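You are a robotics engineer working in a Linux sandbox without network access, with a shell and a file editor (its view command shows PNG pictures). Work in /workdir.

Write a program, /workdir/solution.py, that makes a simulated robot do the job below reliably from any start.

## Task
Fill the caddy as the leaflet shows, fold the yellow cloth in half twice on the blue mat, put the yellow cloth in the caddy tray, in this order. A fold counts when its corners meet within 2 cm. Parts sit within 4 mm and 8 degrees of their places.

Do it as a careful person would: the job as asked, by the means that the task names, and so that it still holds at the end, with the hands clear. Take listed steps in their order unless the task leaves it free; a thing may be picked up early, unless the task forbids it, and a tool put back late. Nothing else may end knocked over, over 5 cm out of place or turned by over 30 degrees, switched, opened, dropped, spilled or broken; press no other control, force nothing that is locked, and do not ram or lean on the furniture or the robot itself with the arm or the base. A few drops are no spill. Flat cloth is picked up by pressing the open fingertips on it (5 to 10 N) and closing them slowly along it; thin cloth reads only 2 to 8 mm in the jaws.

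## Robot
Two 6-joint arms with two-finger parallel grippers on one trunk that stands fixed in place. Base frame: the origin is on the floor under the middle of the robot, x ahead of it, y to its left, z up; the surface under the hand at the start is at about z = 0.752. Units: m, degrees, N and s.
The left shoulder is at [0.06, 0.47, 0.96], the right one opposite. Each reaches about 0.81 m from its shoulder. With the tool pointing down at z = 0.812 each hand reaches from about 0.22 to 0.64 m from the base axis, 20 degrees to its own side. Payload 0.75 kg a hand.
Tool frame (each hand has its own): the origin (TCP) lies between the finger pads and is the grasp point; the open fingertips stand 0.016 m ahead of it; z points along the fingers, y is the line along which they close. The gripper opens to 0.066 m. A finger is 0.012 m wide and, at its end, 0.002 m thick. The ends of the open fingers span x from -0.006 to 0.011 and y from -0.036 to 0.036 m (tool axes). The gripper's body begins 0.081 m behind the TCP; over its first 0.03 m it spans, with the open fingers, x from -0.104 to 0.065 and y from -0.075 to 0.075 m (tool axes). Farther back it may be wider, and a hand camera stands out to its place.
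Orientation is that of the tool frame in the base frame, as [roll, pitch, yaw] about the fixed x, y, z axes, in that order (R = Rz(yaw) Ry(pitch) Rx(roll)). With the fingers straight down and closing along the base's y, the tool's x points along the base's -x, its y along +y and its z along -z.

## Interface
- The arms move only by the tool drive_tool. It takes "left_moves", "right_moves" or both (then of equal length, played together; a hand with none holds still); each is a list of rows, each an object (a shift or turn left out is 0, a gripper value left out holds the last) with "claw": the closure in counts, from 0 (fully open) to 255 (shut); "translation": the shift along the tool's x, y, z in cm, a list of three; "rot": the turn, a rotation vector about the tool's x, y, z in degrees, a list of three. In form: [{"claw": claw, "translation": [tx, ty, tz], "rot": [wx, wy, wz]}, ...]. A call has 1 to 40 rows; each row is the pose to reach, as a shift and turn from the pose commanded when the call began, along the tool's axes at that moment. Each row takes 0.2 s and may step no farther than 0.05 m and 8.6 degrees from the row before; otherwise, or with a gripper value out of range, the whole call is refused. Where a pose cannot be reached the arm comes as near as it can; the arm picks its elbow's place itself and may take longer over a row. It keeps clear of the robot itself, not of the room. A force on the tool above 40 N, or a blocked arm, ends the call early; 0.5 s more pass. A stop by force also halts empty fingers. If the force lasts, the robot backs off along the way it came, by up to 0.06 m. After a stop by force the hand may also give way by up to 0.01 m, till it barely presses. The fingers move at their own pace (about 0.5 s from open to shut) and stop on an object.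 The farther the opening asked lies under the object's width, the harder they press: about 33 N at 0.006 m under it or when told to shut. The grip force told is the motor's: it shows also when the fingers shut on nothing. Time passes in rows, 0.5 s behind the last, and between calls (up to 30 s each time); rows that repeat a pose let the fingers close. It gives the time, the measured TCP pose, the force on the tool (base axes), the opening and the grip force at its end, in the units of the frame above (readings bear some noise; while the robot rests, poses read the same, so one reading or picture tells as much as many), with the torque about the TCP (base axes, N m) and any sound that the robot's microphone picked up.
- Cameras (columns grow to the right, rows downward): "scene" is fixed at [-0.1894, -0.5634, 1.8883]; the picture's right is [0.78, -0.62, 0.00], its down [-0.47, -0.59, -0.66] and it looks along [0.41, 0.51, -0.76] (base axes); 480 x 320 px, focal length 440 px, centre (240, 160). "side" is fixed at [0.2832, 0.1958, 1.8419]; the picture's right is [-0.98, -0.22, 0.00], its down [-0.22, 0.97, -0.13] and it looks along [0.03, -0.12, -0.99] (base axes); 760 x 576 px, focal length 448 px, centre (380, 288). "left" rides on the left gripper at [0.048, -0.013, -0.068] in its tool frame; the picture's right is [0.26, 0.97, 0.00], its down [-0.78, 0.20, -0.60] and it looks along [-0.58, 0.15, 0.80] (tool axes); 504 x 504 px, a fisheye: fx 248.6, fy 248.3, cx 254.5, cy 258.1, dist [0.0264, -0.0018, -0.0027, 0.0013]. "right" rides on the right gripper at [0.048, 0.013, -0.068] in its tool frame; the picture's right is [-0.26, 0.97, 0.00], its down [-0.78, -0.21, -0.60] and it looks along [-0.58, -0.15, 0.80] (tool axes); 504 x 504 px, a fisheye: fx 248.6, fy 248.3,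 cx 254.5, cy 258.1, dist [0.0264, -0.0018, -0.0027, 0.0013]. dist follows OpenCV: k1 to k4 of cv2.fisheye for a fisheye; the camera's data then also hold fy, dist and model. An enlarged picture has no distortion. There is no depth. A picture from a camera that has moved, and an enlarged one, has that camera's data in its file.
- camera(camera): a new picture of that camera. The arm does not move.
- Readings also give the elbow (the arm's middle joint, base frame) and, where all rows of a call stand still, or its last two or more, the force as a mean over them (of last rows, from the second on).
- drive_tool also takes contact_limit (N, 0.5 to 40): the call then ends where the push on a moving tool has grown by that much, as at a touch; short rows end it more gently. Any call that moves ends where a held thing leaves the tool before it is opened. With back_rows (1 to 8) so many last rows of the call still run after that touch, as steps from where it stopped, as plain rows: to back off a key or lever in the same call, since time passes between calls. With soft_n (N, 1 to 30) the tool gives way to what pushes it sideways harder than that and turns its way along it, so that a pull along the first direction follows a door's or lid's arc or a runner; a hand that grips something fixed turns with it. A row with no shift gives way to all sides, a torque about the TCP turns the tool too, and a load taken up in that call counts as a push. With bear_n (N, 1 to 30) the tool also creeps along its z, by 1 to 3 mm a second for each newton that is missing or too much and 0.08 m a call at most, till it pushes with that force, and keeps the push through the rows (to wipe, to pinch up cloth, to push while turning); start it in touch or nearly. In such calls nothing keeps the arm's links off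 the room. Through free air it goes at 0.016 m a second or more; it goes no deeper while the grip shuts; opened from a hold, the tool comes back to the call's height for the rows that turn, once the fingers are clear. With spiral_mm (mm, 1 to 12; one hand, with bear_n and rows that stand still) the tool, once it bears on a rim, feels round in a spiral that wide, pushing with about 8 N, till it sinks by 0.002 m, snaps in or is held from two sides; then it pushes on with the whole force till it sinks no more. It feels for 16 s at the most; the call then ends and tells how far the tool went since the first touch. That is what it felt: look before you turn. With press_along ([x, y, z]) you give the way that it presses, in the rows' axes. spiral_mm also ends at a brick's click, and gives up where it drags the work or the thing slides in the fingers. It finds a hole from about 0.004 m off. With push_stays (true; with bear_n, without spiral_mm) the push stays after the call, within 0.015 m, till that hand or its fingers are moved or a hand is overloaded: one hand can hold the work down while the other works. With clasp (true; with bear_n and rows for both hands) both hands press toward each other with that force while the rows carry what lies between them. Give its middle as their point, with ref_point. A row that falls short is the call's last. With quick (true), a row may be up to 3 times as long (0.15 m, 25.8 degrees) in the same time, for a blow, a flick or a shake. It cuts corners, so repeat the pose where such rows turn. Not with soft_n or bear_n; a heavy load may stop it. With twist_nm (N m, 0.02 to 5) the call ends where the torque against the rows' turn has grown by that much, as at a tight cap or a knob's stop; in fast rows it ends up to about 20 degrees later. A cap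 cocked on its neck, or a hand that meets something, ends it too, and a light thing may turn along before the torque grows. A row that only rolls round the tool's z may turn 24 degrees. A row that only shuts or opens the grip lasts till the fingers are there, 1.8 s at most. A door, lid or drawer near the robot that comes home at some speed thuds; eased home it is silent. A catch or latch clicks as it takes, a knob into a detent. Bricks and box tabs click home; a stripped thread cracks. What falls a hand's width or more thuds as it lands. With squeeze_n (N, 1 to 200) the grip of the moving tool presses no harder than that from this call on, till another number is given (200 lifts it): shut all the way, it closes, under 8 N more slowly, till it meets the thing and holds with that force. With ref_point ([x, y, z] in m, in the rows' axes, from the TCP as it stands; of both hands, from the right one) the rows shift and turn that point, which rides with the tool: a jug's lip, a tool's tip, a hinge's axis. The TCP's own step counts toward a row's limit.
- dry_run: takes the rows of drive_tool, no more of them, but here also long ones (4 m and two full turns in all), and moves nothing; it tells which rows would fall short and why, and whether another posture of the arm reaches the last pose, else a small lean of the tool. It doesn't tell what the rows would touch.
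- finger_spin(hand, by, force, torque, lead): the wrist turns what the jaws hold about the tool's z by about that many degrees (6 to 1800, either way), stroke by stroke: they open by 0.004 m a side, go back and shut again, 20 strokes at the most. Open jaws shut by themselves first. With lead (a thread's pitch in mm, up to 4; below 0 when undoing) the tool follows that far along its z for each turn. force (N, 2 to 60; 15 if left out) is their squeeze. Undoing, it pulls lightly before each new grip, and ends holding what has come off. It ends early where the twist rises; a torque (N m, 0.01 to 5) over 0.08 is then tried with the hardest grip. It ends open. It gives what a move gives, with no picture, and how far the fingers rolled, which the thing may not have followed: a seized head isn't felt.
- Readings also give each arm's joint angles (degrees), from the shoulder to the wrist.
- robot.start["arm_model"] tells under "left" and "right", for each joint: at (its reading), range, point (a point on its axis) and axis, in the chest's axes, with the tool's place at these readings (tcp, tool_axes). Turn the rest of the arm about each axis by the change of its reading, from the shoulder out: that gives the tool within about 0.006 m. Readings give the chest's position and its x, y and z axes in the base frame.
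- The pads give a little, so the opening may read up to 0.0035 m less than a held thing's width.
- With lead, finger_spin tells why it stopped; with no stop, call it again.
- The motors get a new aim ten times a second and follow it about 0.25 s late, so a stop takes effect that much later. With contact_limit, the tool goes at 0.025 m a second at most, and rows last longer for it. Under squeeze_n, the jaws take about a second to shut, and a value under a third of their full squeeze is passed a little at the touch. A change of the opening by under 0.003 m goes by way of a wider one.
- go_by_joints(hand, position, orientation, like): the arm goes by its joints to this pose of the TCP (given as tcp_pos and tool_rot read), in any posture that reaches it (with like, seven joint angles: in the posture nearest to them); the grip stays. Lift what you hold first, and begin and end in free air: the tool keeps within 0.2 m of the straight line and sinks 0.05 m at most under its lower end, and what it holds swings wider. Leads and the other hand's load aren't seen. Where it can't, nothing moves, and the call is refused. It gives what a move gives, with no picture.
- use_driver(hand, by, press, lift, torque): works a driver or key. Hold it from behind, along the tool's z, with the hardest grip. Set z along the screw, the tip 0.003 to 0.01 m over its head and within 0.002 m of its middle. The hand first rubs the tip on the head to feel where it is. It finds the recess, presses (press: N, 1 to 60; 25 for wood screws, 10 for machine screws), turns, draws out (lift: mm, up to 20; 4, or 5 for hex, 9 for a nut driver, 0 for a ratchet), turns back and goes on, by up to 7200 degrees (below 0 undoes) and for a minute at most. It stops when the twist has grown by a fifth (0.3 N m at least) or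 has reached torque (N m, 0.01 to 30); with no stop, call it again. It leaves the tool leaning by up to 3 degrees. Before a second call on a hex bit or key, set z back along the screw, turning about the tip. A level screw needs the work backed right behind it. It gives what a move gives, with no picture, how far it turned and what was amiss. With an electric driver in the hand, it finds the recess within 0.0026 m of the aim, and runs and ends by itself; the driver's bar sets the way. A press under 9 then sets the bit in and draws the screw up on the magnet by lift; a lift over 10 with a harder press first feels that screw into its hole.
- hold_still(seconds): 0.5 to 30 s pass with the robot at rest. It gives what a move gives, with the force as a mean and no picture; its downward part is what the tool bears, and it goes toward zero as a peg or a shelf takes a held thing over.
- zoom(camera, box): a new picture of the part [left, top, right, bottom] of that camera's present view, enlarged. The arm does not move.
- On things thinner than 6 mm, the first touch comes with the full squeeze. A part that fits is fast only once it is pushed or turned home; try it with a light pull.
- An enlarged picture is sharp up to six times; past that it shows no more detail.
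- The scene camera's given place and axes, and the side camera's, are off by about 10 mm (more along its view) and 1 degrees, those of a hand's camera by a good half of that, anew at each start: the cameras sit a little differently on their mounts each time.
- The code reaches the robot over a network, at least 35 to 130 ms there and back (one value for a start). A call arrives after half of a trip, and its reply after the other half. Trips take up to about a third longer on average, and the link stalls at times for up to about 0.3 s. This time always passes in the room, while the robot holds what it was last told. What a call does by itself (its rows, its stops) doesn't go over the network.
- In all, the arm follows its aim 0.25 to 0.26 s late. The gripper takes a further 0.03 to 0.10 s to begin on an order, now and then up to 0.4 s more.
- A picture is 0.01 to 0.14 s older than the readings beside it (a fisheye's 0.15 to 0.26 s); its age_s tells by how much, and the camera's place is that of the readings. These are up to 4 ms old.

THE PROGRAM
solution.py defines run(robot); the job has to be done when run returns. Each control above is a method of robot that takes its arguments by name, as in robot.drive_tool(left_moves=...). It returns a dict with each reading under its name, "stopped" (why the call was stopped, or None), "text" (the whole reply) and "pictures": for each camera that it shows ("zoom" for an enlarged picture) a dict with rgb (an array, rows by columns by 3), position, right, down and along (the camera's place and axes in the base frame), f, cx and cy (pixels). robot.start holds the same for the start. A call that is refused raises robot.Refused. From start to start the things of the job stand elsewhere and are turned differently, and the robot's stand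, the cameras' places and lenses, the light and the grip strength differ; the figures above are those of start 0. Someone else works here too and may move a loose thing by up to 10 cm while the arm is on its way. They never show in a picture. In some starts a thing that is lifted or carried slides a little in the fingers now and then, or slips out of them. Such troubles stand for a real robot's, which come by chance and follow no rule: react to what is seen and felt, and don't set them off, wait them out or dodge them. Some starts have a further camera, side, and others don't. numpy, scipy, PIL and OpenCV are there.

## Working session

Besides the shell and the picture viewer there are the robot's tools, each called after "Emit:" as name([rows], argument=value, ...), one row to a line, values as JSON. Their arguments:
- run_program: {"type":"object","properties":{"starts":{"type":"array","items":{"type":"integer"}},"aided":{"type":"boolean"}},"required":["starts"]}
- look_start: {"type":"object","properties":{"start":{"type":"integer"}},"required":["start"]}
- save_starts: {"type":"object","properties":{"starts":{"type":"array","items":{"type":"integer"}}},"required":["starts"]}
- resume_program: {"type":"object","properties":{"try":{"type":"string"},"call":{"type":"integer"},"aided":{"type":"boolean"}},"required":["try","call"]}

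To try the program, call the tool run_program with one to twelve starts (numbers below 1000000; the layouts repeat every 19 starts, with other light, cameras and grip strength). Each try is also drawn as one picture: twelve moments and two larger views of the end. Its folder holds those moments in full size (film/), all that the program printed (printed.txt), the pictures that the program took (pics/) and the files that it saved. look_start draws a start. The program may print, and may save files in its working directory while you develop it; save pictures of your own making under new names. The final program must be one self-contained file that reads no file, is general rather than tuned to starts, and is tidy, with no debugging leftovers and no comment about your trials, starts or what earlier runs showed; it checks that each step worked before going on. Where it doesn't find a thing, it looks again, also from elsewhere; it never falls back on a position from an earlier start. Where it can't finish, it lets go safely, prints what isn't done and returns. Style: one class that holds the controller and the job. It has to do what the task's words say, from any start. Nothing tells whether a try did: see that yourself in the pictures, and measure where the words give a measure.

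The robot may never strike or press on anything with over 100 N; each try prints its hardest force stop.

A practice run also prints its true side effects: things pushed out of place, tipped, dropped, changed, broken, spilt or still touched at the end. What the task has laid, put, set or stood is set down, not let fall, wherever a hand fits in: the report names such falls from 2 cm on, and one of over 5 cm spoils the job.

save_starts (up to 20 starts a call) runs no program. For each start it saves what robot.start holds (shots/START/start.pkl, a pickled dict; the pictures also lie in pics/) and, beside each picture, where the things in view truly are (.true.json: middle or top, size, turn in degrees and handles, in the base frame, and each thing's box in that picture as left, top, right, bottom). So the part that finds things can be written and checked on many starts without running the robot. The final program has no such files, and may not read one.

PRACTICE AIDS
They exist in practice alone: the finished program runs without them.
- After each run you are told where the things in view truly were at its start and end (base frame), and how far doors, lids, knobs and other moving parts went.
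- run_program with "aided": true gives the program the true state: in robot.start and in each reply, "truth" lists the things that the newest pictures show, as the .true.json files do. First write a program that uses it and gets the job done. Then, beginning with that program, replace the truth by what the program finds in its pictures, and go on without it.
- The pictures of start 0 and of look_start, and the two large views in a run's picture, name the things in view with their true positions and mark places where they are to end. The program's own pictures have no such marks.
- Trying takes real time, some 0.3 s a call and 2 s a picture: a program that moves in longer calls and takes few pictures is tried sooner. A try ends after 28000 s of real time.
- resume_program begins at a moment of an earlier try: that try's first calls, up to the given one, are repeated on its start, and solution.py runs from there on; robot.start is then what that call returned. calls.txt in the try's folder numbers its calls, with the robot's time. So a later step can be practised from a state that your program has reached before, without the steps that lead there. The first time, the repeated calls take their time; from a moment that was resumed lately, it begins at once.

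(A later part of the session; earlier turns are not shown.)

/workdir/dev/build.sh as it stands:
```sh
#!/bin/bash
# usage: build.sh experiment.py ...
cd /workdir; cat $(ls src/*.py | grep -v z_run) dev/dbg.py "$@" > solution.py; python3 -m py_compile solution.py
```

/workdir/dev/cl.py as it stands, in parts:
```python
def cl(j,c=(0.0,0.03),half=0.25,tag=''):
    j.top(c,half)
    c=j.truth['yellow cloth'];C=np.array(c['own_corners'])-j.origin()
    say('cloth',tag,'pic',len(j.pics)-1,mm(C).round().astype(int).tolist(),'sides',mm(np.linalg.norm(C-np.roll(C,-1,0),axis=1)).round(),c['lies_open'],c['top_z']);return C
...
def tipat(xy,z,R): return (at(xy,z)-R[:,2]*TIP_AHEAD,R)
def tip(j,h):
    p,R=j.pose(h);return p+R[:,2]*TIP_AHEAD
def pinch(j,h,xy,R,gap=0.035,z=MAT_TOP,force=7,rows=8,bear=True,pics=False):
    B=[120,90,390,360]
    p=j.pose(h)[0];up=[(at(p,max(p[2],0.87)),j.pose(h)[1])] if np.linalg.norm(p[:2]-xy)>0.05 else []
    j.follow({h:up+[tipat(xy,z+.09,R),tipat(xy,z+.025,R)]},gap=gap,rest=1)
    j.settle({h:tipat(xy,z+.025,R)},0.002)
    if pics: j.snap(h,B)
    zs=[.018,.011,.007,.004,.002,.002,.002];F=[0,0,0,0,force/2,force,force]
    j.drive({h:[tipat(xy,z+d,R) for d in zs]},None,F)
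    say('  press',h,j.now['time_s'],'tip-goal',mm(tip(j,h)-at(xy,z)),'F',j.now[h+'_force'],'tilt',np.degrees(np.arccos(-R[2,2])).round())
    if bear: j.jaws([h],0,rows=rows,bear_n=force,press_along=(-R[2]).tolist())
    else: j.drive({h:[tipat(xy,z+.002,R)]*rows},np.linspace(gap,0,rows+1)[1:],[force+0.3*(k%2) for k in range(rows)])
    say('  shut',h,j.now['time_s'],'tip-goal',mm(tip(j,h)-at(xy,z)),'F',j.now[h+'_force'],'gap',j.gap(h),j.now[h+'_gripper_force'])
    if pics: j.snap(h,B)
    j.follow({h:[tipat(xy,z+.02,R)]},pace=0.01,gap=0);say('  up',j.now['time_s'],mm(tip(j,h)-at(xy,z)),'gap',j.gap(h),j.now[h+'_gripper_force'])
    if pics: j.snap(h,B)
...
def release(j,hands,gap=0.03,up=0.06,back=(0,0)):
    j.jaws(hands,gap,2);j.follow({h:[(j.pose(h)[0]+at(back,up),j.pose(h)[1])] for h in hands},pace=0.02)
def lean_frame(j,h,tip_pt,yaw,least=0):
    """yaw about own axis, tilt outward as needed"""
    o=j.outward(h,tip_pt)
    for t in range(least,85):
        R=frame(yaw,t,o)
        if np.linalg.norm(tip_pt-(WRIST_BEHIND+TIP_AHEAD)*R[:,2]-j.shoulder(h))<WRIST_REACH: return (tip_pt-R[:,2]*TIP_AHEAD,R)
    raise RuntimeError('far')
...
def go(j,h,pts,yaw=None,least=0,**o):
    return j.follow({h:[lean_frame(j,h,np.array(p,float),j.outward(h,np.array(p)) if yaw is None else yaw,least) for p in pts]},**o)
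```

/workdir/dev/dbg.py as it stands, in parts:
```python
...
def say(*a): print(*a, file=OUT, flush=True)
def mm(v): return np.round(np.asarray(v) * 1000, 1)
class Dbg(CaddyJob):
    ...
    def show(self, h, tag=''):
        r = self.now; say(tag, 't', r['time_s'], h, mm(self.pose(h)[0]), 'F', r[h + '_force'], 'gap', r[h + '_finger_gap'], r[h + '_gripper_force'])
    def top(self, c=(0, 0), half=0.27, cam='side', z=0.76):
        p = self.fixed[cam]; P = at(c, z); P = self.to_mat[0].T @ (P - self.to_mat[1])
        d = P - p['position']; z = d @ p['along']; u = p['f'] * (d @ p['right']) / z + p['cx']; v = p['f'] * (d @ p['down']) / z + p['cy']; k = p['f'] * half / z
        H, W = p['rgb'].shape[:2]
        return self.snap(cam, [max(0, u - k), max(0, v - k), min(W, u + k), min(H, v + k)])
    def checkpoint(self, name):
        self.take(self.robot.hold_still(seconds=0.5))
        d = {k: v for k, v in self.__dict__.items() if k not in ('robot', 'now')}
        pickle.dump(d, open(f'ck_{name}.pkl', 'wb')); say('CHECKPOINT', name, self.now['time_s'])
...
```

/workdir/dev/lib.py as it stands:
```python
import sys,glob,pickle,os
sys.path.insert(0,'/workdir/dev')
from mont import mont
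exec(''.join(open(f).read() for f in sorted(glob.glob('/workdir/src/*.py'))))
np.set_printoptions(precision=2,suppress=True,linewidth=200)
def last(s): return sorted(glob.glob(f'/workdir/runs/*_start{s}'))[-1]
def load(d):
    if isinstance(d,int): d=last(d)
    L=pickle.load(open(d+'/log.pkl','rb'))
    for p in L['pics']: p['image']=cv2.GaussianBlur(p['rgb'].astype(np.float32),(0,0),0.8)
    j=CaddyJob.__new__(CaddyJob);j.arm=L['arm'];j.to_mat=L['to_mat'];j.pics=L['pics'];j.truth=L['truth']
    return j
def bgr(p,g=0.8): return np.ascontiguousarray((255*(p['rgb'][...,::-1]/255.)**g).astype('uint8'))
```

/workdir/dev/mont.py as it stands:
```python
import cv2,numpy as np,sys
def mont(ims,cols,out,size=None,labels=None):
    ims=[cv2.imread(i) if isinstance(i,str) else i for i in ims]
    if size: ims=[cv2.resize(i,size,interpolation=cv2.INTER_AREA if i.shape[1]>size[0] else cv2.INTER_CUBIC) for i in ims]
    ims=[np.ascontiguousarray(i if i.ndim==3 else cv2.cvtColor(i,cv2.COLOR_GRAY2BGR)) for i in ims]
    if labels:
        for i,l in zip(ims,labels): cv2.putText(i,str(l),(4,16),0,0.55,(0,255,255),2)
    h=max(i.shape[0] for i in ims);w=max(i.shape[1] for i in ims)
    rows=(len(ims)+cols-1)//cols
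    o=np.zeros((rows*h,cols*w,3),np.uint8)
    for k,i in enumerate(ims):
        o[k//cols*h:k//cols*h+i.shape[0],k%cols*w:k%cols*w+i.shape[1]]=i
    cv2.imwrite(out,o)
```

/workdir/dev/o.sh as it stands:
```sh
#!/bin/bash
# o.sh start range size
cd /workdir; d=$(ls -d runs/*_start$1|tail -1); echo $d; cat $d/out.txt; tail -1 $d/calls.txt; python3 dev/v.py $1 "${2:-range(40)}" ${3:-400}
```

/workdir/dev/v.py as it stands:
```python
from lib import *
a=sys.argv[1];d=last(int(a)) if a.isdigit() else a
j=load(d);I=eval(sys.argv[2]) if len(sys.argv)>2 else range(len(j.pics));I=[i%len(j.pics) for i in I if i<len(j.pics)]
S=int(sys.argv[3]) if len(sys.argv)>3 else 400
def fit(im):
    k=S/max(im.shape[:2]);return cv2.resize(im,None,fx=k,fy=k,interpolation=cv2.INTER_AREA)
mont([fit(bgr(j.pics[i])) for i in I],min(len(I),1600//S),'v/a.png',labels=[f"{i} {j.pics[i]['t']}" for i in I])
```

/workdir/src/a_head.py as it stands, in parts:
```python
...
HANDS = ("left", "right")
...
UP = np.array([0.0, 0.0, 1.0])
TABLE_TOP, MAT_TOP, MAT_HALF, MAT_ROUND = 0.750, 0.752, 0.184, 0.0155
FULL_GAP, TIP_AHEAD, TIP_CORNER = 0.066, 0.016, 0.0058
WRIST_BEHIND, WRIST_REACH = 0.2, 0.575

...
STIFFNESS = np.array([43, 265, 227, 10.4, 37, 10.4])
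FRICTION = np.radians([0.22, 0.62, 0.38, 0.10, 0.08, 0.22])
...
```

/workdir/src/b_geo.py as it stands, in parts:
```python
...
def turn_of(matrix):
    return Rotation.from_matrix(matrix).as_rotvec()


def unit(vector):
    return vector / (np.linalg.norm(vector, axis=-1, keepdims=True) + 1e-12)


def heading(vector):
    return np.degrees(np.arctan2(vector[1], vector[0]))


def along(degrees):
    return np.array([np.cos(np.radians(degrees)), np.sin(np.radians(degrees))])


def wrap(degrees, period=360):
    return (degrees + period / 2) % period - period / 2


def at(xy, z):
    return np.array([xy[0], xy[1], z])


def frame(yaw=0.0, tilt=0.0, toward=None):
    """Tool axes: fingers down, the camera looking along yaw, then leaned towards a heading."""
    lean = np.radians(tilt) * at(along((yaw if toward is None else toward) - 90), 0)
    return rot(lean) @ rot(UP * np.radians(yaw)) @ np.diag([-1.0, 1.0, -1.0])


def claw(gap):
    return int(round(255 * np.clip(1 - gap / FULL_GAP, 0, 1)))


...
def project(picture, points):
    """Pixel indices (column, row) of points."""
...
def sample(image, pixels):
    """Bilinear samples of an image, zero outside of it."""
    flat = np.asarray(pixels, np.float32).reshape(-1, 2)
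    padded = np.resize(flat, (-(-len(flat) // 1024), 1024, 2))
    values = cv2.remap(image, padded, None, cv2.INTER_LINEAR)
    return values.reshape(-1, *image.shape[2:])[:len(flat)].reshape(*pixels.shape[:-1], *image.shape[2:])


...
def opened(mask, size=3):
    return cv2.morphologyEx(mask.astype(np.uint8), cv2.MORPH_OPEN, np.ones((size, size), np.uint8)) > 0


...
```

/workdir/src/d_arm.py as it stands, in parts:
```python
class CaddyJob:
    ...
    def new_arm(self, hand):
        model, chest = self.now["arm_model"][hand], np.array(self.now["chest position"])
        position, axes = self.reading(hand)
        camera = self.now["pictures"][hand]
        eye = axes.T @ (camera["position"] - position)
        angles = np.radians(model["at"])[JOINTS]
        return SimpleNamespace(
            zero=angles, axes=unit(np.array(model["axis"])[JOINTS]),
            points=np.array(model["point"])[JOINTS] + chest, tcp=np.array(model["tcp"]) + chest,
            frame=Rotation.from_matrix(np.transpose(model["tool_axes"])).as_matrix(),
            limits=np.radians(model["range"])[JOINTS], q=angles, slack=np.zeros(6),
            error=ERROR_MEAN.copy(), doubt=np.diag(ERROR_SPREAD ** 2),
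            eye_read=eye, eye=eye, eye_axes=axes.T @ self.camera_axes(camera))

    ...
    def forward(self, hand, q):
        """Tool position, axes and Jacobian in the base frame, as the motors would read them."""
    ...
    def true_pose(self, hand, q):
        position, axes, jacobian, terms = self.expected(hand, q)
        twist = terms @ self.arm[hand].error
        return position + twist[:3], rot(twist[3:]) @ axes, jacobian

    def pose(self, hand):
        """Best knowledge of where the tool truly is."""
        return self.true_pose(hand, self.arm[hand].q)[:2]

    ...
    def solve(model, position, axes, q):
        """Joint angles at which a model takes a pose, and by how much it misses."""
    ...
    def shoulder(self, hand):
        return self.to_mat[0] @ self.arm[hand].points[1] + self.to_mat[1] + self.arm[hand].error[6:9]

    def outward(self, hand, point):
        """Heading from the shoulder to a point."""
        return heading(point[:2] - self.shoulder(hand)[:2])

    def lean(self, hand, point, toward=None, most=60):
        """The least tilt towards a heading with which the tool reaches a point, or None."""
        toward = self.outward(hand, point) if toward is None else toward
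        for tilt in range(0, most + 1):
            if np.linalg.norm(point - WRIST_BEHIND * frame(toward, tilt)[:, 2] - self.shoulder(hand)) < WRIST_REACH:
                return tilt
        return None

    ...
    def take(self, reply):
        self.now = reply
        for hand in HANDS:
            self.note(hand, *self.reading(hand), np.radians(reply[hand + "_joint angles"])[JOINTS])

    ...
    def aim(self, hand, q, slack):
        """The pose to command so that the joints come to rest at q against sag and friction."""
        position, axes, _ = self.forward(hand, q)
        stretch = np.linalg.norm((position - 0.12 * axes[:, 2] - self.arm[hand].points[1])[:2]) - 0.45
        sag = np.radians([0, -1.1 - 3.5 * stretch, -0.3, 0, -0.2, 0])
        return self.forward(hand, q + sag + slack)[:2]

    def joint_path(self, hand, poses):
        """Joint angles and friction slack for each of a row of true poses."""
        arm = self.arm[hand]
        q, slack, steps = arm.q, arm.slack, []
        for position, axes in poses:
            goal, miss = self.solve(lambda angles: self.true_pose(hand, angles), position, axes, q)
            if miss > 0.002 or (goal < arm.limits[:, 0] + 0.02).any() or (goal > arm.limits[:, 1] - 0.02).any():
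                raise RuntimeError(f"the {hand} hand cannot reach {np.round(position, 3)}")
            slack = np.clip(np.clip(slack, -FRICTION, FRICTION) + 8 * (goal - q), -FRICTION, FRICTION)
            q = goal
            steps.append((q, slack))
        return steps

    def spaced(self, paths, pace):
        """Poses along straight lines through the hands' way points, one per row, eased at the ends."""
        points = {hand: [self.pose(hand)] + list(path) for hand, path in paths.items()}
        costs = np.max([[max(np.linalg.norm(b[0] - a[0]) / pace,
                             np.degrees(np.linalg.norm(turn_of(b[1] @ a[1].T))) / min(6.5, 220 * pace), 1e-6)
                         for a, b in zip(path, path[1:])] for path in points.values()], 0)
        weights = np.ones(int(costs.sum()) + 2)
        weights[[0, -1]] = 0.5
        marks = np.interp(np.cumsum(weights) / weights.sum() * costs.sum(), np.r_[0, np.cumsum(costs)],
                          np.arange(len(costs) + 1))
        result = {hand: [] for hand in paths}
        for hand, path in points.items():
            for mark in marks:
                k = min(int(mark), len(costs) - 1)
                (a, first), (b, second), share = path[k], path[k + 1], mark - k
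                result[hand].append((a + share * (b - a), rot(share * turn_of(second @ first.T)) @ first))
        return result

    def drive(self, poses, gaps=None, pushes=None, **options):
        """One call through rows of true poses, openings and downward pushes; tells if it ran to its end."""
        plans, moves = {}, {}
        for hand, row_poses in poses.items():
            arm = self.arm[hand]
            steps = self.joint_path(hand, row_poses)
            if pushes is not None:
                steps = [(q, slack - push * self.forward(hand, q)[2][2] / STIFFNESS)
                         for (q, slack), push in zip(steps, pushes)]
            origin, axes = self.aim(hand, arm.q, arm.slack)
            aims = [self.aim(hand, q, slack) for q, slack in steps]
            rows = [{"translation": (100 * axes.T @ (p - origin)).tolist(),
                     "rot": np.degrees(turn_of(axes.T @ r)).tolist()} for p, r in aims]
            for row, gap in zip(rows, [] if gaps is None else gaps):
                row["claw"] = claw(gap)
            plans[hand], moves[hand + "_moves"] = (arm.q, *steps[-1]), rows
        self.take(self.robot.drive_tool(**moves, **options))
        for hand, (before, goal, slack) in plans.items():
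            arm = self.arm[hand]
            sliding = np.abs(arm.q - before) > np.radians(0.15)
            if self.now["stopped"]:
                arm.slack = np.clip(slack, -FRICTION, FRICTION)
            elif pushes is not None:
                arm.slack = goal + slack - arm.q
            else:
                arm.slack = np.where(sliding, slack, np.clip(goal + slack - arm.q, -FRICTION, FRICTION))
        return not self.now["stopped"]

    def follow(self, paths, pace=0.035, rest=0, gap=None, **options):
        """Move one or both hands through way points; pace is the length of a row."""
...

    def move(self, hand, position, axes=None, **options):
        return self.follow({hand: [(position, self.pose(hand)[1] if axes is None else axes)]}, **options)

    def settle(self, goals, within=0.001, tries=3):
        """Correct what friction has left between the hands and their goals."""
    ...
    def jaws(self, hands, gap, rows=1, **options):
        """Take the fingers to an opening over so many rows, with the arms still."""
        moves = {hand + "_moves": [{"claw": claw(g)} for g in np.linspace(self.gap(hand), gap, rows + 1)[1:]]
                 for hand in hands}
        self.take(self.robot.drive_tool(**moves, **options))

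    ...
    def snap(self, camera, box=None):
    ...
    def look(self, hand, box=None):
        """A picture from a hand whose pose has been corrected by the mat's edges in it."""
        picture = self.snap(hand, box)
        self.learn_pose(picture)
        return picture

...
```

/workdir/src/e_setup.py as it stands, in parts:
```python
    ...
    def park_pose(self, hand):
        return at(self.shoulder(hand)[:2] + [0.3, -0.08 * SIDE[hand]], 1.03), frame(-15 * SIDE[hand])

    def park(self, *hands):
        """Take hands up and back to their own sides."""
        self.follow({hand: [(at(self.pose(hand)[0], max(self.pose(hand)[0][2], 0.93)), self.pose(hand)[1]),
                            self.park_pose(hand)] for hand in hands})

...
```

View /workdir/v/a.png

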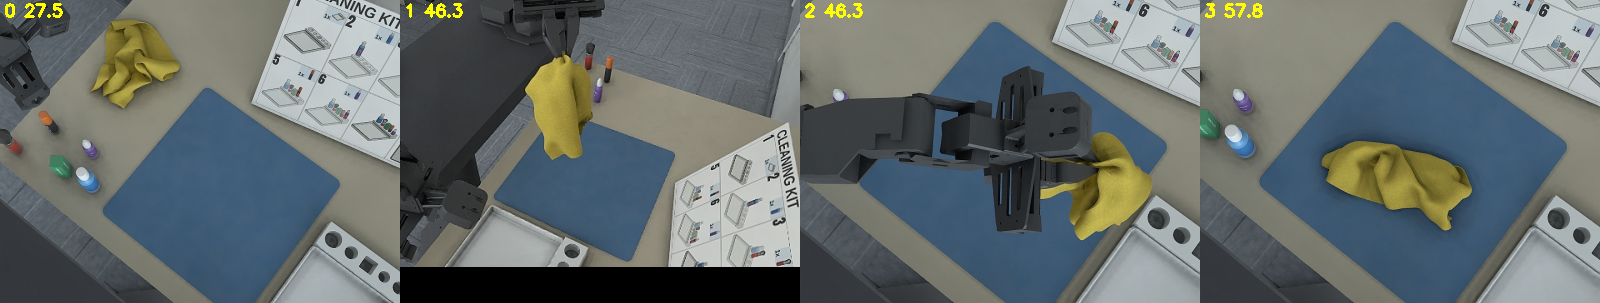

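```bash
cd /workdir && cat >> src/b_geo.py <<'E'


def cloth_mask(image):
    red, green, blue = np.moveaxis(image, -1, 0)
    return opened((blue < 0.58 * green) & (green > 0.68 * red) & (green < 1.1 * red) & (green > 22))
E
cat >> dev/cl.py <<'E'
def overview(j,h,xy,height=0.16,yaw=None):
    """camera over xy"""
    yaw=j.outward(h,xy) if yaw is None else yaw
    p=at(xy-along(yaw)*0.03,MAT_TOP+height);q=j.pose(h)
    j.follow({h:[(at(q[0],max(q[0][2],0.88)),q[1]),lean_frame(j,h,p,yaw)]},rest=2,gap=FULL_GAP);return j.look(h)
def inward(p,c,r=0.04,z=MAT_TOP):
    g=np.stack(np.meshgrid(*[np.arange(-r,r,0.001)]*2),-1).reshape(-1,2);g=g[np.linalg.norm(g,axis=1)<r]
    m=sample(cloth_mask(p['image']).astype(np.float32),project(p,np.c_[c[:2]+g,np.full(len(g),z+.002)]))>0.5
    say('  angle',m.mean()*360);return unit(g[m].mean(0))
def take_tip(j,h,c,gap=0.03,d=0.027,z=MAT_TOP,across=True,**o):
    p=overview(j,h,c[:2],0.12);u=inward(p,c,z=z);g=c[:2]+u*d
    out=j.outward(h,g);yaw=out+wrap(heading(u)+(0 if across else 90)-out,180)
    R=frame(yaw,j.lean(h,at(g,z+TIP_AHEAD),yaw) or 0);say('  take',h,mm(g),'u',heading(u).round(),'yaw',yaw.round())
    pinch(j,h,g,R,gap=gap,z=z,**o);return g,yaw,u
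E
cat > dev/e11.py <<'E'
CK='/workdir/runs/009_start3/ck_ready.pkl'
def experiment(j):
    L,Rr='left','right'
    C=cl(j,(0.05,0.1),0.33)
    g,yaw,u=take_tip(j,L,C[1],z=TABLE_TOP,pics=True)
    go(j,L,[(*g,1.0),(0.03,0.1,1.2),(-0.03,-0.14,1.22)],rest=3);j.show(L);j.top((0,0),0.3,'scene',.95);C=cl(j)
    k=np.argmin(C[:,2]);ln=1.22-C[k,2];say('lowest',k,ln)
    go(j,L,[(-0.03,-0.14,0.76+ln),(-0.03,-0.16+ln*0.5,0.76+ln*0.5),(-0.03,-0.13+ln,0.765)],rest=1,pace=0.025);j.show(L)
    release(j,[L]);j.park(L);C=cl(j)
    j.checkpoint('trail1')
E
dev/build.sh dev/cl.py dev/e11.py
```

```text
(no output)
```

Emit:
resume_program(try="009_start3", call=18, aided=true)

```text
start 3: the program ran to its end; ended at 65 s after 20 calls; force stops 0; side effects: none; picture: runs/014_start3/film.png
truly, at the start (base frame, m): screen mist bottle middle [0.319, 0.275, 0.806], turned 108.0 degrees; dusting brush middle [0.279, 0.461, 0.796], turned -12.0 degrees; swab box middle [0.307, 0.341, 0.79], turned 126.0 degrees; lens pen middle [0.364, 0.424, 0.796], turned -70.0 degrees; dropper bottle middle [0.374, 0.321, 0.793], turned -69.0 degrees; yellow cloth middle [0.585, 0.385, 0.767], its own corners [[0.476, 0.425, 0.757], [0.505, 0.346, 0.751], [0.647, 0.308, 0.751], [0.627, 0.471, 0.769]], 32% lying open; blue mat top [0.47, 0.04, 0.752], turned -90.0 degrees; caddy tray top [0.405, -0.27, 0.754], turned -90.0 degrees; cleaning caddy middle [0.433, -0.27, 0.767], turned -90.0 degrees
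truly, at the end (base frame, m): screen mist bottle middle [0.319, 0.275, 0.806], turned 108.0 degrees; dusting brush middle [0.279, 0.461, 0.796], turned -12.0 degrees; swab box middle [0.307, 0.341, 0.79], turned 126.0 degrees; lens pen middle [0.364, 0.424, 0.796], turned -70.0 degrees; dropper bottle middle [0.374, 0.321, 0.793], turned -69.0 degrees; yellow cloth middle [0.436, 0.024, 0.765], its own corners [[0.431, -0.017, 0.753], [0.425, 0.138, 0.755], [0.384, -0.079, 0.753], [0.487, -0.036, 0.753]], 35% lying open; blue mat top [0.47, 0.04, 0.752], turned -90.0 degrees; caddy tray top [0.405, -0.27, 0.754], turned -90.0 degrees; cleaning caddy middle [0.433, -0.27, 0.767], turned -90.0 degrees
```

```bash
cd /workdir && dev/o.sh 3
```

```text
runs/014_start3
cloth  pic 0 [[6, 385, 757], [35, 306, 751], [177, 268, 751], [157, 431, 769]] sides [ 84. 147. 165. 158.] 0.32 0.812
   look 1 left fit 1.00 sur 0.9 d [ 0.3 -0.2  0. ] [-0.02  0.03  0.02]
  angle 155.8444666001994
  take left [ 54.4 324.7] u 44.0 yaw 44.0
  press left 37.0 tip-goal [ 1.8 -1.   2.6] F [0.5, -0.3, 13.1] tilt 0.0
  shut left 44.2 tip-goal [-1.9  1.3  3.5] F [1.1, 0.1, 8.3] gap 0.0035 10.0
  up 45.6 [ 2.4 -1.5 23.1] gap 0.002 6.4
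 t 52.2 left [ -40.9 -126.  1227.4] F [-1.7, 2.3, -1.7] gap 0.002 6.5
cloth  pic 6 [[-25, -136, 1094], [-18, -115, 1180], [-73, -202, 993], [18, -89, 1024]] sides [ 89. 214. 148.  95.] 0.15 1.241
lowest 2 0.22699999999999998
 t 57.9 left [-30.5  93.8 778.9] F [2.0, -2.1, 1.3] gap 0.002 6.4
cloth  pic 7 [[-39, -57, 753], [-45, 98, 755], [-86, -119, 753], [17, -76, 753]] sides [155. 221. 112.  59.] 0.35 0.793
CHECKPOINT trail1 65.3
38 65.3 s hold_still
```

View /workdir/v/a.png

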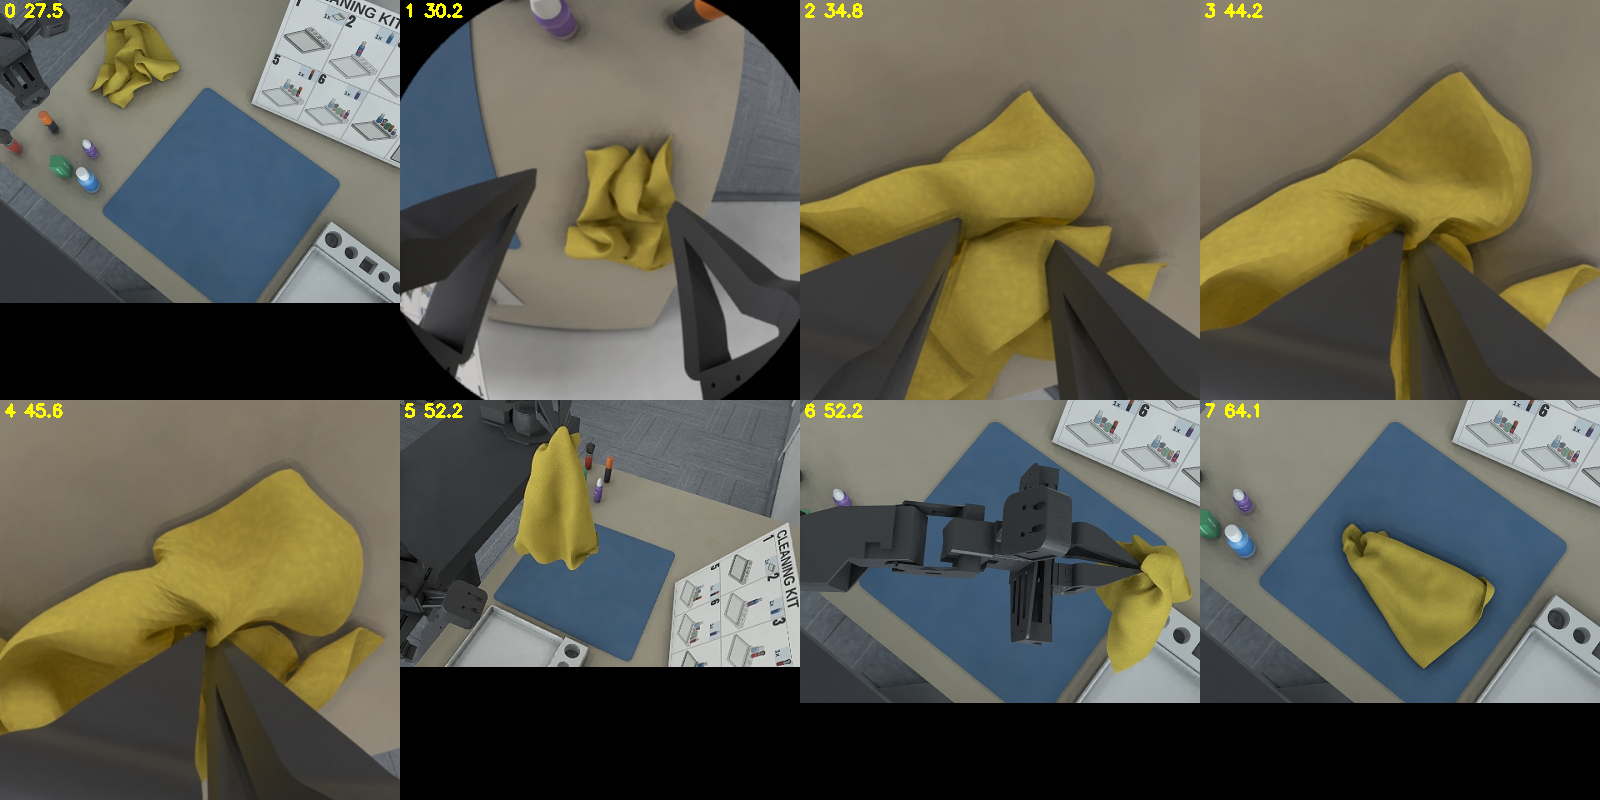

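```bash
cd /workdir && cat > dev/e12.py <<'E'
CK='/workdir/runs/014_start3/ck_trail1.pkl'
def experiment(j):
    L,Rr='left','right'
    C=cl(j)
    for gap,d,across,bear in((0.02,0.015,False,True),(0.018,0.018,True,True),(0.03,0.006,False,True),(0.02,0.015,False,False)):
        say('VARIANT',gap,d,across,bear)
        g,yaw,u=take_tip(j,Rr,C[2],gap=gap,d=d,across=across,bear=bear,pics=True,rows=6)
        j.move(Rr,j.pose(Rr)[0]+at(-u*0.01,0.04),rest=1);j.show(Rr);C=cl(j,half=0.2);say('corner-tip',mm(C[2]-tip(j,Rr)));j.pics.pop()
        j.move(Rr,j.pose(Rr)[0]-UP*0.055,rest=1)
        release(j,[Rr]);C=cl(j,half=0.2);j.pics.pop()
    overview(j,Rr,C[2,:2],0.12)
E
dev/build.sh dev/cl.py dev/e12.py
```

```text
(no output)
```

Emit:
resume_program(try="014_start3", call=38, aided=true)

```text
start 3: the program ran to its end; ended at 155 s after 64 calls; force stops 0; side effects: none; picture: runs/015_start3/film.png
truly, at the start (base frame, m): screen mist bottle middle [0.319, 0.275, 0.806], turned 108.0 degrees; dusting brush middle [0.279, 0.461, 0.796], turned -12.0 degrees; swab box middle [0.307, 0.341, 0.79], turned 126.0 degrees; lens pen middle [0.364, 0.424, 0.796], turned -70.0 degrees; dropper bottle middle [0.374, 0.321, 0.793], turned -69.0 degrees; yellow cloth middle [0.585, 0.385, 0.767], its own corners [[0.476, 0.425, 0.757], [0.505, 0.346, 0.751], [0.647, 0.308, 0.751], [0.627, 0.471, 0.769]], 32% lying open; blue mat top [0.47, 0.04, 0.752], turned -90.0 degrees; caddy tray top [0.405, -0.27, 0.754], turned -90.0 degrees; cleaning caddy middle [0.433, -0.27, 0.767], turned -90.0 degrees
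truly, at the end (base frame, m): screen mist bottle middle [0.319, 0.275, 0.806], turned 108.0 degrees; dusting brush middle [0.279, 0.461, 0.796], turned -12.0 degrees; swab box middle [0.307, 0.341, 0.79], turned 126.0 degrees; lens pen middle [0.364, 0.424, 0.796], turned -70.0 degrees; dropper bottle middle [0.374, 0.321, 0.793], turned -69.0 degrees; yellow cloth middle [0.432, 0.017, 0.764], its own corners [[0.43, -0.017, 0.753], [0.422, 0.147, 0.753], [0.384, -0.105, 0.753], [0.486, -0.036, 0.753]], 36% lying open; blue mat top [0.47, 0.04, 0.752], turned -90.0 degrees; caddy tray top [0.405, -0.27, 0.754], turned -90.0 degrees; cleaning caddy middle [0.433, -0.27, 0.767], turned -90.0 degrees
```

```bash
cd /workdir && dev/o.sh 3 "range(1,18)" 320 | grep -v look
```

```text
runs/015_start3
cloth  pic 0 [[-39, -57, 753], [-45, 98, 755], [-86, -119, 753], [17, -76, 753]] sides [155. 221. 112.  59.] 0.35 0.793
VARIANT 0.02 0.015 False True
  angle 197.98205383848452
  take right [ -82.5 -104.4] u 76.0 yaw -14.0
  press right 75.9 tip-goal [ 0.9 -0.1  2.4] F [0.2, -0.5, 10.2] tilt 0.0
  shut right 78.3 tip-goal [ 0.  -3.8  2.3] F [0.5, -0.3, 10.4] gap 0.0 22.3
  up 79.7 [ 1.4  1.6 22. ] gap 0.0 22.5
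 t 81.3 right [ -83.7 -110.1  829.8] F [3.5, 3.8, -2.1] gap 0.0 22.9
cloth  pic 5 [[-39, -57, 753], [-45, 98, 755], [-86, -125, 753], [16, -76, 753]] sides [155. 227. 113.  58.] 0.35 0.792
corner-tip [ -2.5 -15.  -60.8]
cloth  pic 5 [[-39, -57, 753], [-45, 98, 755], [-86, -125, 753], [16, -76, 753]] sides [155. 227. 113.  58.] 0.35 0.792
VARIANT 0.018 0.018 True True
  angle 173.28813559322035
  take right [ -82.5 -107.3] u 79.0 yaw 79.0
  press right 94.7 tip-goal [-0.8 -1.1  2.2] F [-1.0, -0.6, 11.8] tilt 0.0
  shut right 101.5 tip-goal [-3.6 -0.7  2.3] F [0.2, 3.0, 8.2] gap 0.0021 0.0
  up 103.0 [ 1.8 -2.7 21.4] gap 0.0002 22.7
 t 104.5 right [ -81.4 -120.6  829.9] F [4.0, 3.2, -2.2] gap 0.0002 22.9
cloth  pic 9 [[-39, -57, 753], [-45, 98, 755], [-87, -126, 753], [16, -76, 753]] sides [155. 228. 114.  58.] 0.35 0.793
corner-tip [ -5.6  -5.4 -60.9]
cloth  pic 9 [[-39, -57, 753], [-45, 98, 755], [-87, -126, 753], [16, -76, 753]] sides [155. 228. 114.  58.] 0.35 0.793
VARIANT 0.03 0.006 False True
  angle 171.85244267198405
  take right [ -85.8 -120.1] u 79.0 yaw -11.0
  press right 117.4 tip-goal [-0.6 -1.4  2.3] F [0.4, -0.5, 13.0] tilt 0.0
  shut right 124.2 tip-goal [-1.6 -2.1  3.5] F [-0.4, 1.9, 7.5] gap 0.0075 12.8
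  up 126.1 [ 0.1 -1.8 20.7] gap 0.002 28.6
 t 127.7 right [ -86.9 -130.9  828.4] F [3.8, 3.7, -1.8] gap 0.002 29.1
cloth  pic 13 [[-40, -57, 753], [-43, 100, 753], [-88, -144, 754], [16, -76, 753]] sides [157. 248. 124.  59.] 0.33 0.814
corner-tip [ -1.2 -13.1 -58.4]
cloth  pic 13 [[-40, -57, 753], [-48, 107, 753], [-86, -145, 753], [16, -76, 753]] sides [164. 255. 123.  59.] 0.36 0.791
VARIANT 0.02 0.015 False False
  angle 158.78763708873382
  take right [ -84.4 -130.1] u 84.0 yaw -6.0
  press right 141.9 tip-goal [-0.6 -0.7  2.6] F [0.3, -0.3, 9.6] tilt 0.0
  shut right 143.8 tip-goal [-0.2 -0.6  2.6] F [-2.4, -2.8, 8.6] gap 0.0 1.4
  up 145.1 [-0.3 -1.6 19.6] gap 0.0 1.0
 t 146.7 right [ -86.2 -139.7  827.8] F [3.2, 3.8, -2.5] gap 0.0 0.3
cloth  pic 17 [[-40, -57, 753], [-48, 107, 753], [-86, -145, 753], [16, -76, 753]] sides [164. 255. 123.  59.] 0.36 0.791
corner-tip [  0.3  -5.2 -58.8]
cloth  pic 17 [[-40, -57, 753], [-48, 107, 753], [-86, -145, 753], [16, -76, 753]] sides [164. 255. 123.  59.] 0.36 0.791
102 154.8 s camera
```

View /workdir/v/a.png

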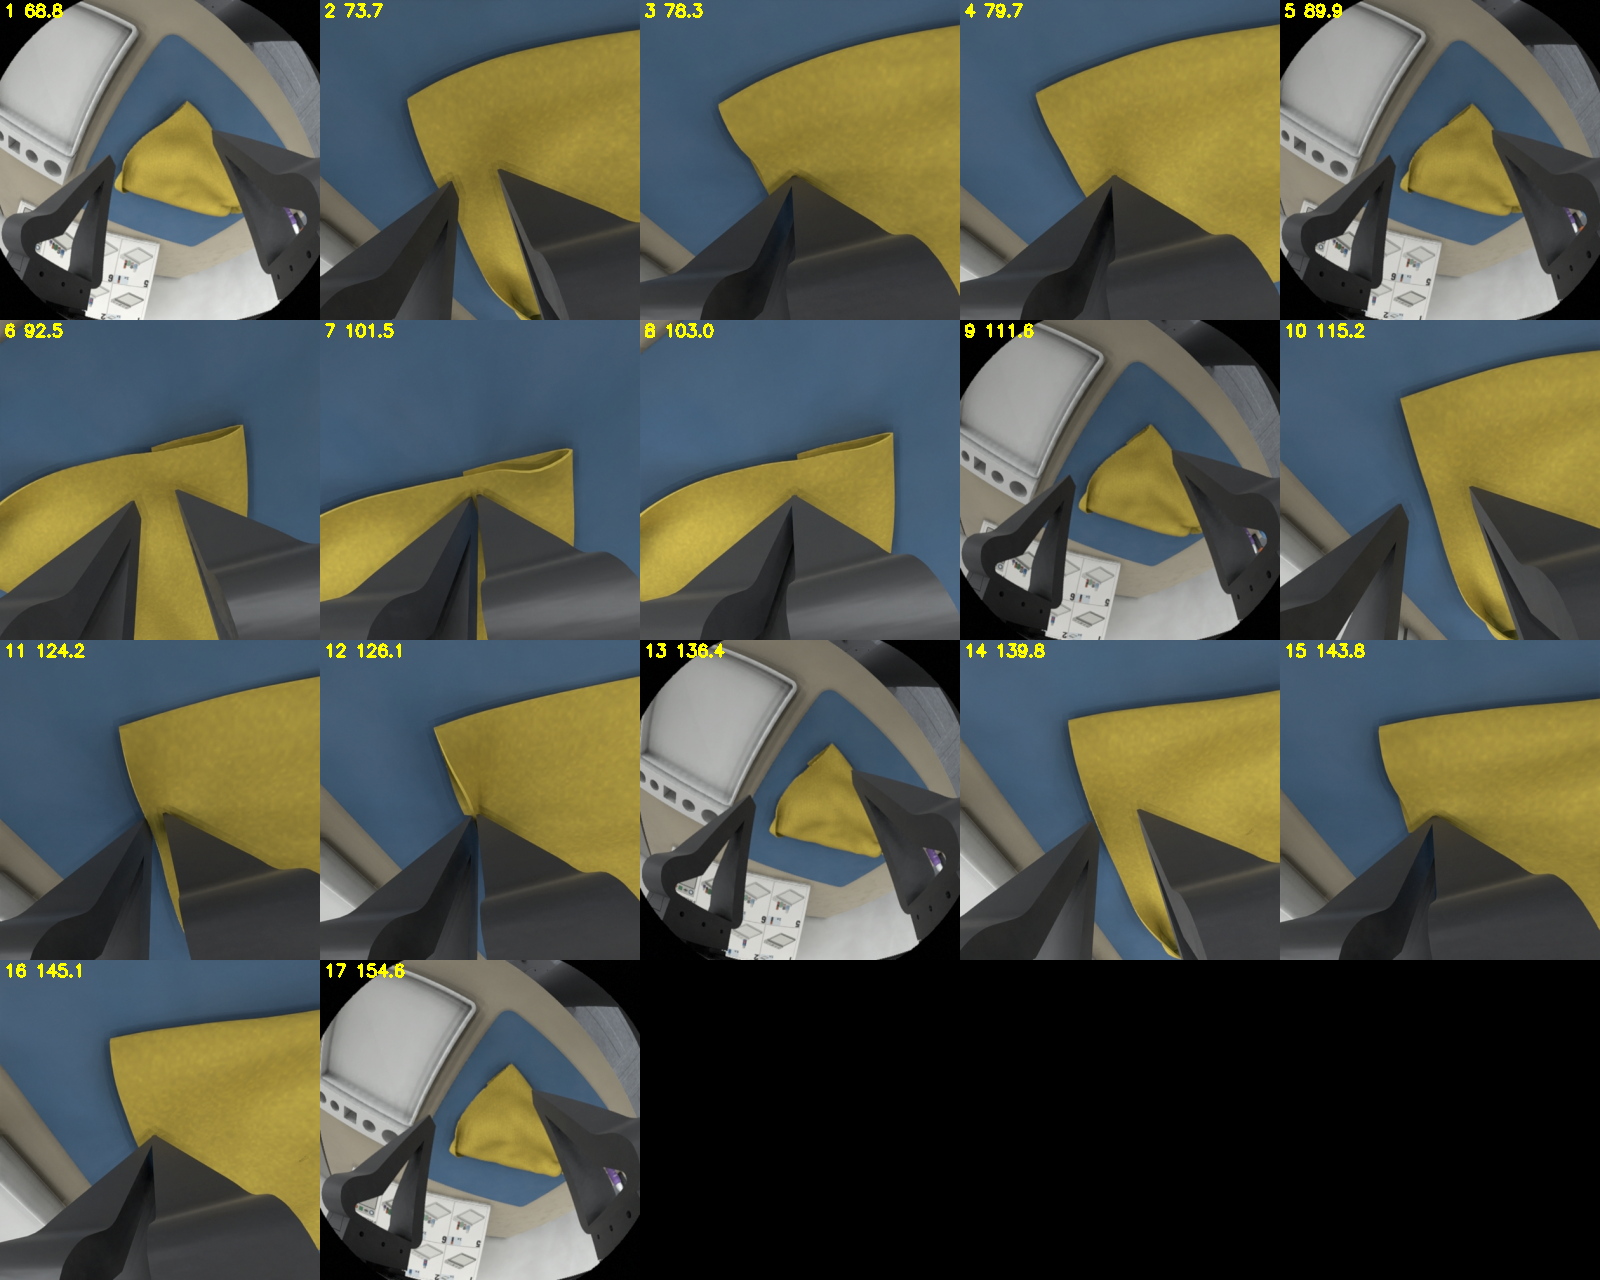

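```bash
cd /workdir
python3 - <<'E'
import pickle
S=pickle.load(open('shots/0/start.pkl','rb'));print(S['arm_model']['left']['range'])
s=open('src/d_arm.py').read()
a=s.index('    def joint_path(');b=s.index('    def spaced(')
s=s[:a]+'''    def joint_path(self, hand, poses, q=None):
        """Joint angles for each of a row of true poses."""
        arm = self.arm[hand]
        path = [arm.q if q is None else q]
        for position, axes in poses:
            q, miss = self.solve(lambda angles: self.true_pose(hand, angles), position, axes, path[-1])
            if miss > 0.002 or (q < arm.limits[:, 0] + 0.02).any() or (q > arm.limits[:, 1] - 0.02).any():
                raise RuntimeError(f"the {hand} hand cannot reach {np.round(position, 3)}")
            path.append(q)
        return path[1:]

'''+s[b:]
a=s.index('    def drive(');b=s.index('    def move(')
s=s[:a]+'''    def drive(self, paths, gaps=None, pushes=None, **options):
        """One call through rows of joint angles, openings and downward pushes; tells if it ran to its end."""
        plans, moves = {}, {}
        for hand, path in paths.items():
            arm = self.arm[hand]
            origin, axes = self.aim(hand, arm.q, arm.slack)
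            slack, rows = np.clip(arm.slack, -FRICTION, FRICTION), []
            for k, (before, q) in enumerate(zip([arm.q] + path, path)):
                slack = np.clip(slack + 8 * (q - before), -FRICTION, FRICTION)
                load = 0 if pushes is None else -pushes[k] * self.forward(hand, q)[2][2] / STIFFNESS
                position, turned = self.aim(hand, q, slack + load)
                rows.append({"translation": (100 * axes.T @ (position - origin)).tolist(),
                             "rot": np.degrees(turn_of(axes.T @ turned)).tolist()})
                if gaps is not None:
                    rows[-1]["claw"] = claw(gaps[k])
            plans[hand], moves[hand + "_moves"] = (arm.q, path[-1], slack + load), rows
        self.take(self.robot.drive_tool(**moves, **options))
        for hand, (before, goal, slack) in plans.items():
            arm = self.arm[hand]
            sliding = np.abs(arm.q - before) > np.radians(0.15)
            if self.now["stopped"]:
                arm.slack = np.clip(slack, -FRICTION, FRICTION)
            elif pushes is not None:
                arm.slack = goal + slack - arm.q
            else:
                arm.slack = np.where(sliding, slack, np.clip(goal + slack - arm.q, -FRICTION, FRICTION))
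        return not self.now["stopped"]

    def play(self, paths, rest=0, gap=None, **options):
        """Drive through joint paths of any length, then rest for some rows."""
        paths = {hand: path + path[-1:] * rest for hand, path in paths.items()}
        return all(self.drive({hand: path[first:first + 40] for hand, path in paths.items()},
                              None if gap is None else [gap] * 40, **options)
                   for first in range(0, len(next(iter(paths.values()))), 40))

    def follow(self, paths, pace=0.035, **options):
        """Move one or both hands straight through way points; pace is the length of a row."""
        return self.play({hand: self.joint_path(hand, poses) for hand, poses in self.spaced(paths, pace).items()},
                         **options)

    def posture(self, hand, position, axes):
        """Joint angles for a pose with the forearm unrolled, the wrist bent up or down as needed."""
        wrist = position - WRIST_BEHIND * axes[:, 2] - self.shoulder(hand)
        span = min(np.linalg.norm(wrist), 0.6)
        rise, bend = np.arcsin(wrist[2] / np.linalg.norm(wrist)), np.arccos(span / 0.606)
        pitch = np.arctan2(axes[2, 2], axes[:2, 2] @ unit(wrist[:2]))
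        guess = np.array([np.radians(heading(wrist)), np.pi / 2 - 0.197 - rise - bend, 2 * bend + 0.197, 0,
                          rise - bend - pitch, 0])
        return self.joint_path(hand, [(position, axes)], guess)[0]

    def swing(self, goals, pace=0.035, **options):
        """Move hands to poses joint by joint, which takes a wrist safely through its straight posture."""
        ends = {hand: (self.arm[hand].q, self.posture(hand, *goal)) for hand, goal in goals.items()}
        rows = 0
        for hand, (first, last) in ends.items():
            for q in np.linspace(first, last, 5):
                twist = self.forward(hand, q)[2] @ (last - first)
                rows = max(rows, np.linalg.norm(twist[:3]) / pace, np.degrees(np.linalg.norm(twist[3:])) / 6.5)
        weights = np.r_[0.5, np.ones(int(rows)), 0.5]
        return self.play({hand: [first + share * (last - first) for share in np.cumsum(weights) / weights.sum()]
                          for hand, (first, last) in ends.items()}, **options)

'''+s[b:]
open('src/d_arm.py','w').write(s)
s=open('dev/cl.py').read()
s=s.replace("j.drive({h:[tipat(xy,z+d,R) for d in zs]},None,F)","j.drive({h:j.joint_path(h,[tipat(xy,z+d,R) for d in zs])},None,F)").replace("j.drive({h:[tipat(xy,z+.002,R)]*rows},","j.drive({h:j.joint_path(h,[tipat(xy,z+.002,R)])*rows},")
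open('dev/cl.py','w').write(s)
E
cat > dev/t.py <<'E'
from lib import *
j=load('runs/014_start3')
for h in HANDS:
  for z,t in((0.8,0),(0.88,80),(0.88,90),(1.0,85),(1.3,80),(1.3,90),(1.33,100)):
    p=np.array([-0.06,-0.04,z]);R=frame(j.outward(h,p),t)
    try:
        q=j.posture(h,p,R);print(h,z,t,np.degrees(q))
    except Exception as e: print(h,z,t,e)
print(np.degrees(j.arm['left'].q),j.pose('left'))
E
python3 dev/t.py
```

```text
[[-175.0, 175.0], [-104.0, 70.0], [0.0, 0.0], [2.0, 178.0], [-175.0, 175.0], [-105.0, 126.0], [-175.0, 175.0]]
left 0.8 0 [52.94 59.69 41.84  1.39 77.35  1.63]
left 0.88 80 [ 53.    35.83 111.27   3.16 -48.27   0.36]
left 0.88 90 [ 52.99  41.14 110.68   2.93 -62.99   0.64]
left 1.0 85 [ 53.04  20.72 111.27   3.46 -38.15  -0.03]
left 1.3 80 [53.18  8.18 64.93 -0.17 25.78  3.16]
left 1.3 90 [53.17  5.78 74.88 -4.09  8.26  7.16]
left 1.33 100 [ 53.16   6.27  75.1   29.76  -2.73 -26.68]
right 0.8 0 [53.24 60.76 39.95 -0.22 78.98  1.74]
right 0.88 80 [ 53.24  36.46 110.21  -0.25 -46.98   1.75]
right 0.88 90 [ 53.24  41.74 109.6   -0.25 -61.66   1.75]
right 1.0 85 [ 53.24  21.38 110.3   -0.25 -37.     1.76]
right 1.3 80 [53.25  8.77 64.2  -0.2  26.71  1.72]
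right 1.3 90 [53.25  6.39 74.13 -0.14  9.16  1.65]
right 1.33 100 [53.25  6.88 74.32 -0.9  -1.52  2.42]
[ 14.26  -8.92 105.37   1.77  81.85   1.26] (array([-0.1 ,  0.35,  1.03]), array([[-0.97,  0.26,  0.01],
       [ 0.26,  0.97, -0.01],
       [-0.01, -0.01, -1.  ]]))
```

```bash
cd /workdir && python3 - <<'E'
s=open('src/d_arm.py').read()
s=s.replace('''        guess = np.array([np.radians(heading(wrist)), np.pi / 2 - 0.197 - rise - bend, 2 * bend + 0.197, 0,
                          rise - bend - pitch, 0])''','''        guess = np.array([np.radians(heading(wrist)) * self.arm[hand].axes[0, 2],
                          np.pi / 2 - ELBOW_OFFSET - rise - bend, 2 * bend + ELBOW_OFFSET, 0, rise - bend - pitch, 0])''').replace("np.arccos(span / 0.606)","np.arccos(span / ARM_LENGTH)")
open('src/d_arm.py','w').write(s)
s=open('src/a_head.py').read()
s=s.replace("WRIST_BEHIND, WRIST_REACH = 0.2, 0.575","WRIST_BEHIND, WRIST_REACH, ARM_LENGTH, ELBOW_OFFSET = 0.2, 0.575, 0.606, 0.197")
open('src/a_head.py','w').write(s)
E
python3 dev/t.py | head -3
cat >> dev/cl.py <<'E'
def air_take(j,h,c,up=0.022,deep=0.012,tilt=80):
    g=c+UP*up;R=frame(j.outward(h,g),tilt);z=R[:,2]
    j.swing({h:(g-z*0.13,R)},rest=3,gap=FULL_GAP);j.show(h,'pre');say('   q',np.degrees(j.arm[h].q).round());j.snap(h)
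    j.follow({h:[(g+z*deep,R)]},pace=0.02,rest=1);j.settle({h:(g+z*deep,R)},0.003);j.snap(h)
    j.jaws([h],0,1);j.show(h,'shut');j.snap(h)
def hang(j,h,z,xy=(-0.06,-0.04),tilt=80,rest=4):
    p=at(xy,z);j.swing({h:(p,frame(j.outward(h,p),tilt))},rest=rest);j.show(h,'hang');say('   q',np.degrees(j.arm[h].q).round())
    j.top(xy,0.33,'scene',z-0.2);C=cl(j);j.pics.pop();k=np.argmin(C[:,2]);say('lowest',k,z-C[k,2]);return C[k]
E
cat > dev/e13.py <<'E'
CK='/workdir/runs/009_start3/ck_ready.pkl'
def experiment(j):
    L,Rr='left','right'
    C=cl(j,(0.05,0.1),0.33);j.pics.pop()
    g,yaw,u=take_tip(j,L,C[1],z=TABLE_TOP,gap=0.04);j.pics.pop()
    go(j,L,[(*g,1.05)]);c=hang(j,L,1.2,tilt=60)
    air_take(j,Rr,c)
    j.jaws([L],0.05,1);j.move(L,j.pose(L)[0]-j.pose(L)[1][:,2]*0.08);j.swing({L:j.park_pose(L)})
    c=hang(j,Rr,1.31);j.checkpoint('hangA')
    air_take(j,L,c);j.checkpoint('AC')
E
dev/build.sh dev/cl.py dev/e13.py
```

```text
left 0.8 0 [52.94 59.69 41.84  1.39 77.35  1.63]
left 0.88 80 [ 53.    35.83 111.27   3.16 -48.26   0.36]
left 0.88 90 [ 52.99  41.14 110.68   2.93 -62.99   0.64]
```

Emit:
resume_program(try="009_start3", call=18, aided=true)

```text
start 3: the program ran to its end; ended at 83 s after 32 calls; force stops 0; side effects: wc cloth is still touched; picture: runs/016_start3/film.png
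truly, at the start (base frame, m): screen mist bottle middle [0.319, 0.275, 0.806], turned 108.0 degrees; dusting brush middle [0.279, 0.461, 0.796], turned -12.0 degrees; swab box middle [0.307, 0.341, 0.79], turned 126.0 degrees; lens pen middle [0.364, 0.424, 0.796], turned -70.0 degrees; dropper bottle middle [0.374, 0.321, 0.793], turned -69.0 degrees; yellow cloth middle [0.585, 0.385, 0.767], its own corners [[0.476, 0.425, 0.757], [0.505, 0.346, 0.751], [0.647, 0.308, 0.751], [0.627, 0.471, 0.769]], 32% lying open; blue mat top [0.47, 0.04, 0.752], turned -90.0 degrees; caddy tray top [0.405, -0.27, 0.754], turned -90.0 degrees; cleaning caddy middle [0.433, -0.27, 0.767], turned -90.0 degrees
truly, at the end (base frame, m): screen mist bottle middle [0.319, 0.275, 0.806], turned 108.0 degrees; dusting brush middle [0.279, 0.461, 0.796], turned -12.0 degrees; swab box middle [0.307, 0.341, 0.79], turned 126.0 degrees; lens pen middle [0.364, 0.424, 0.796], turned -70.0 degrees; dropper bottle middle [0.374, 0.321, 0.793], turned -69.0 degrees; yellow cloth middle [0.43, -0.025, 1.251], its own corners [[0.363, -0.035, 1.152], [0.431, 0.056, 1.128], [0.421, 0.007, 1.296], [0.378, -0.054, 1.317]], 12% lying open; blue mat top [0.47, 0.04, 0.752], turned -90.0 degrees; caddy tray top [0.405, -0.27, 0.754], turned -90.0 degrees
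```

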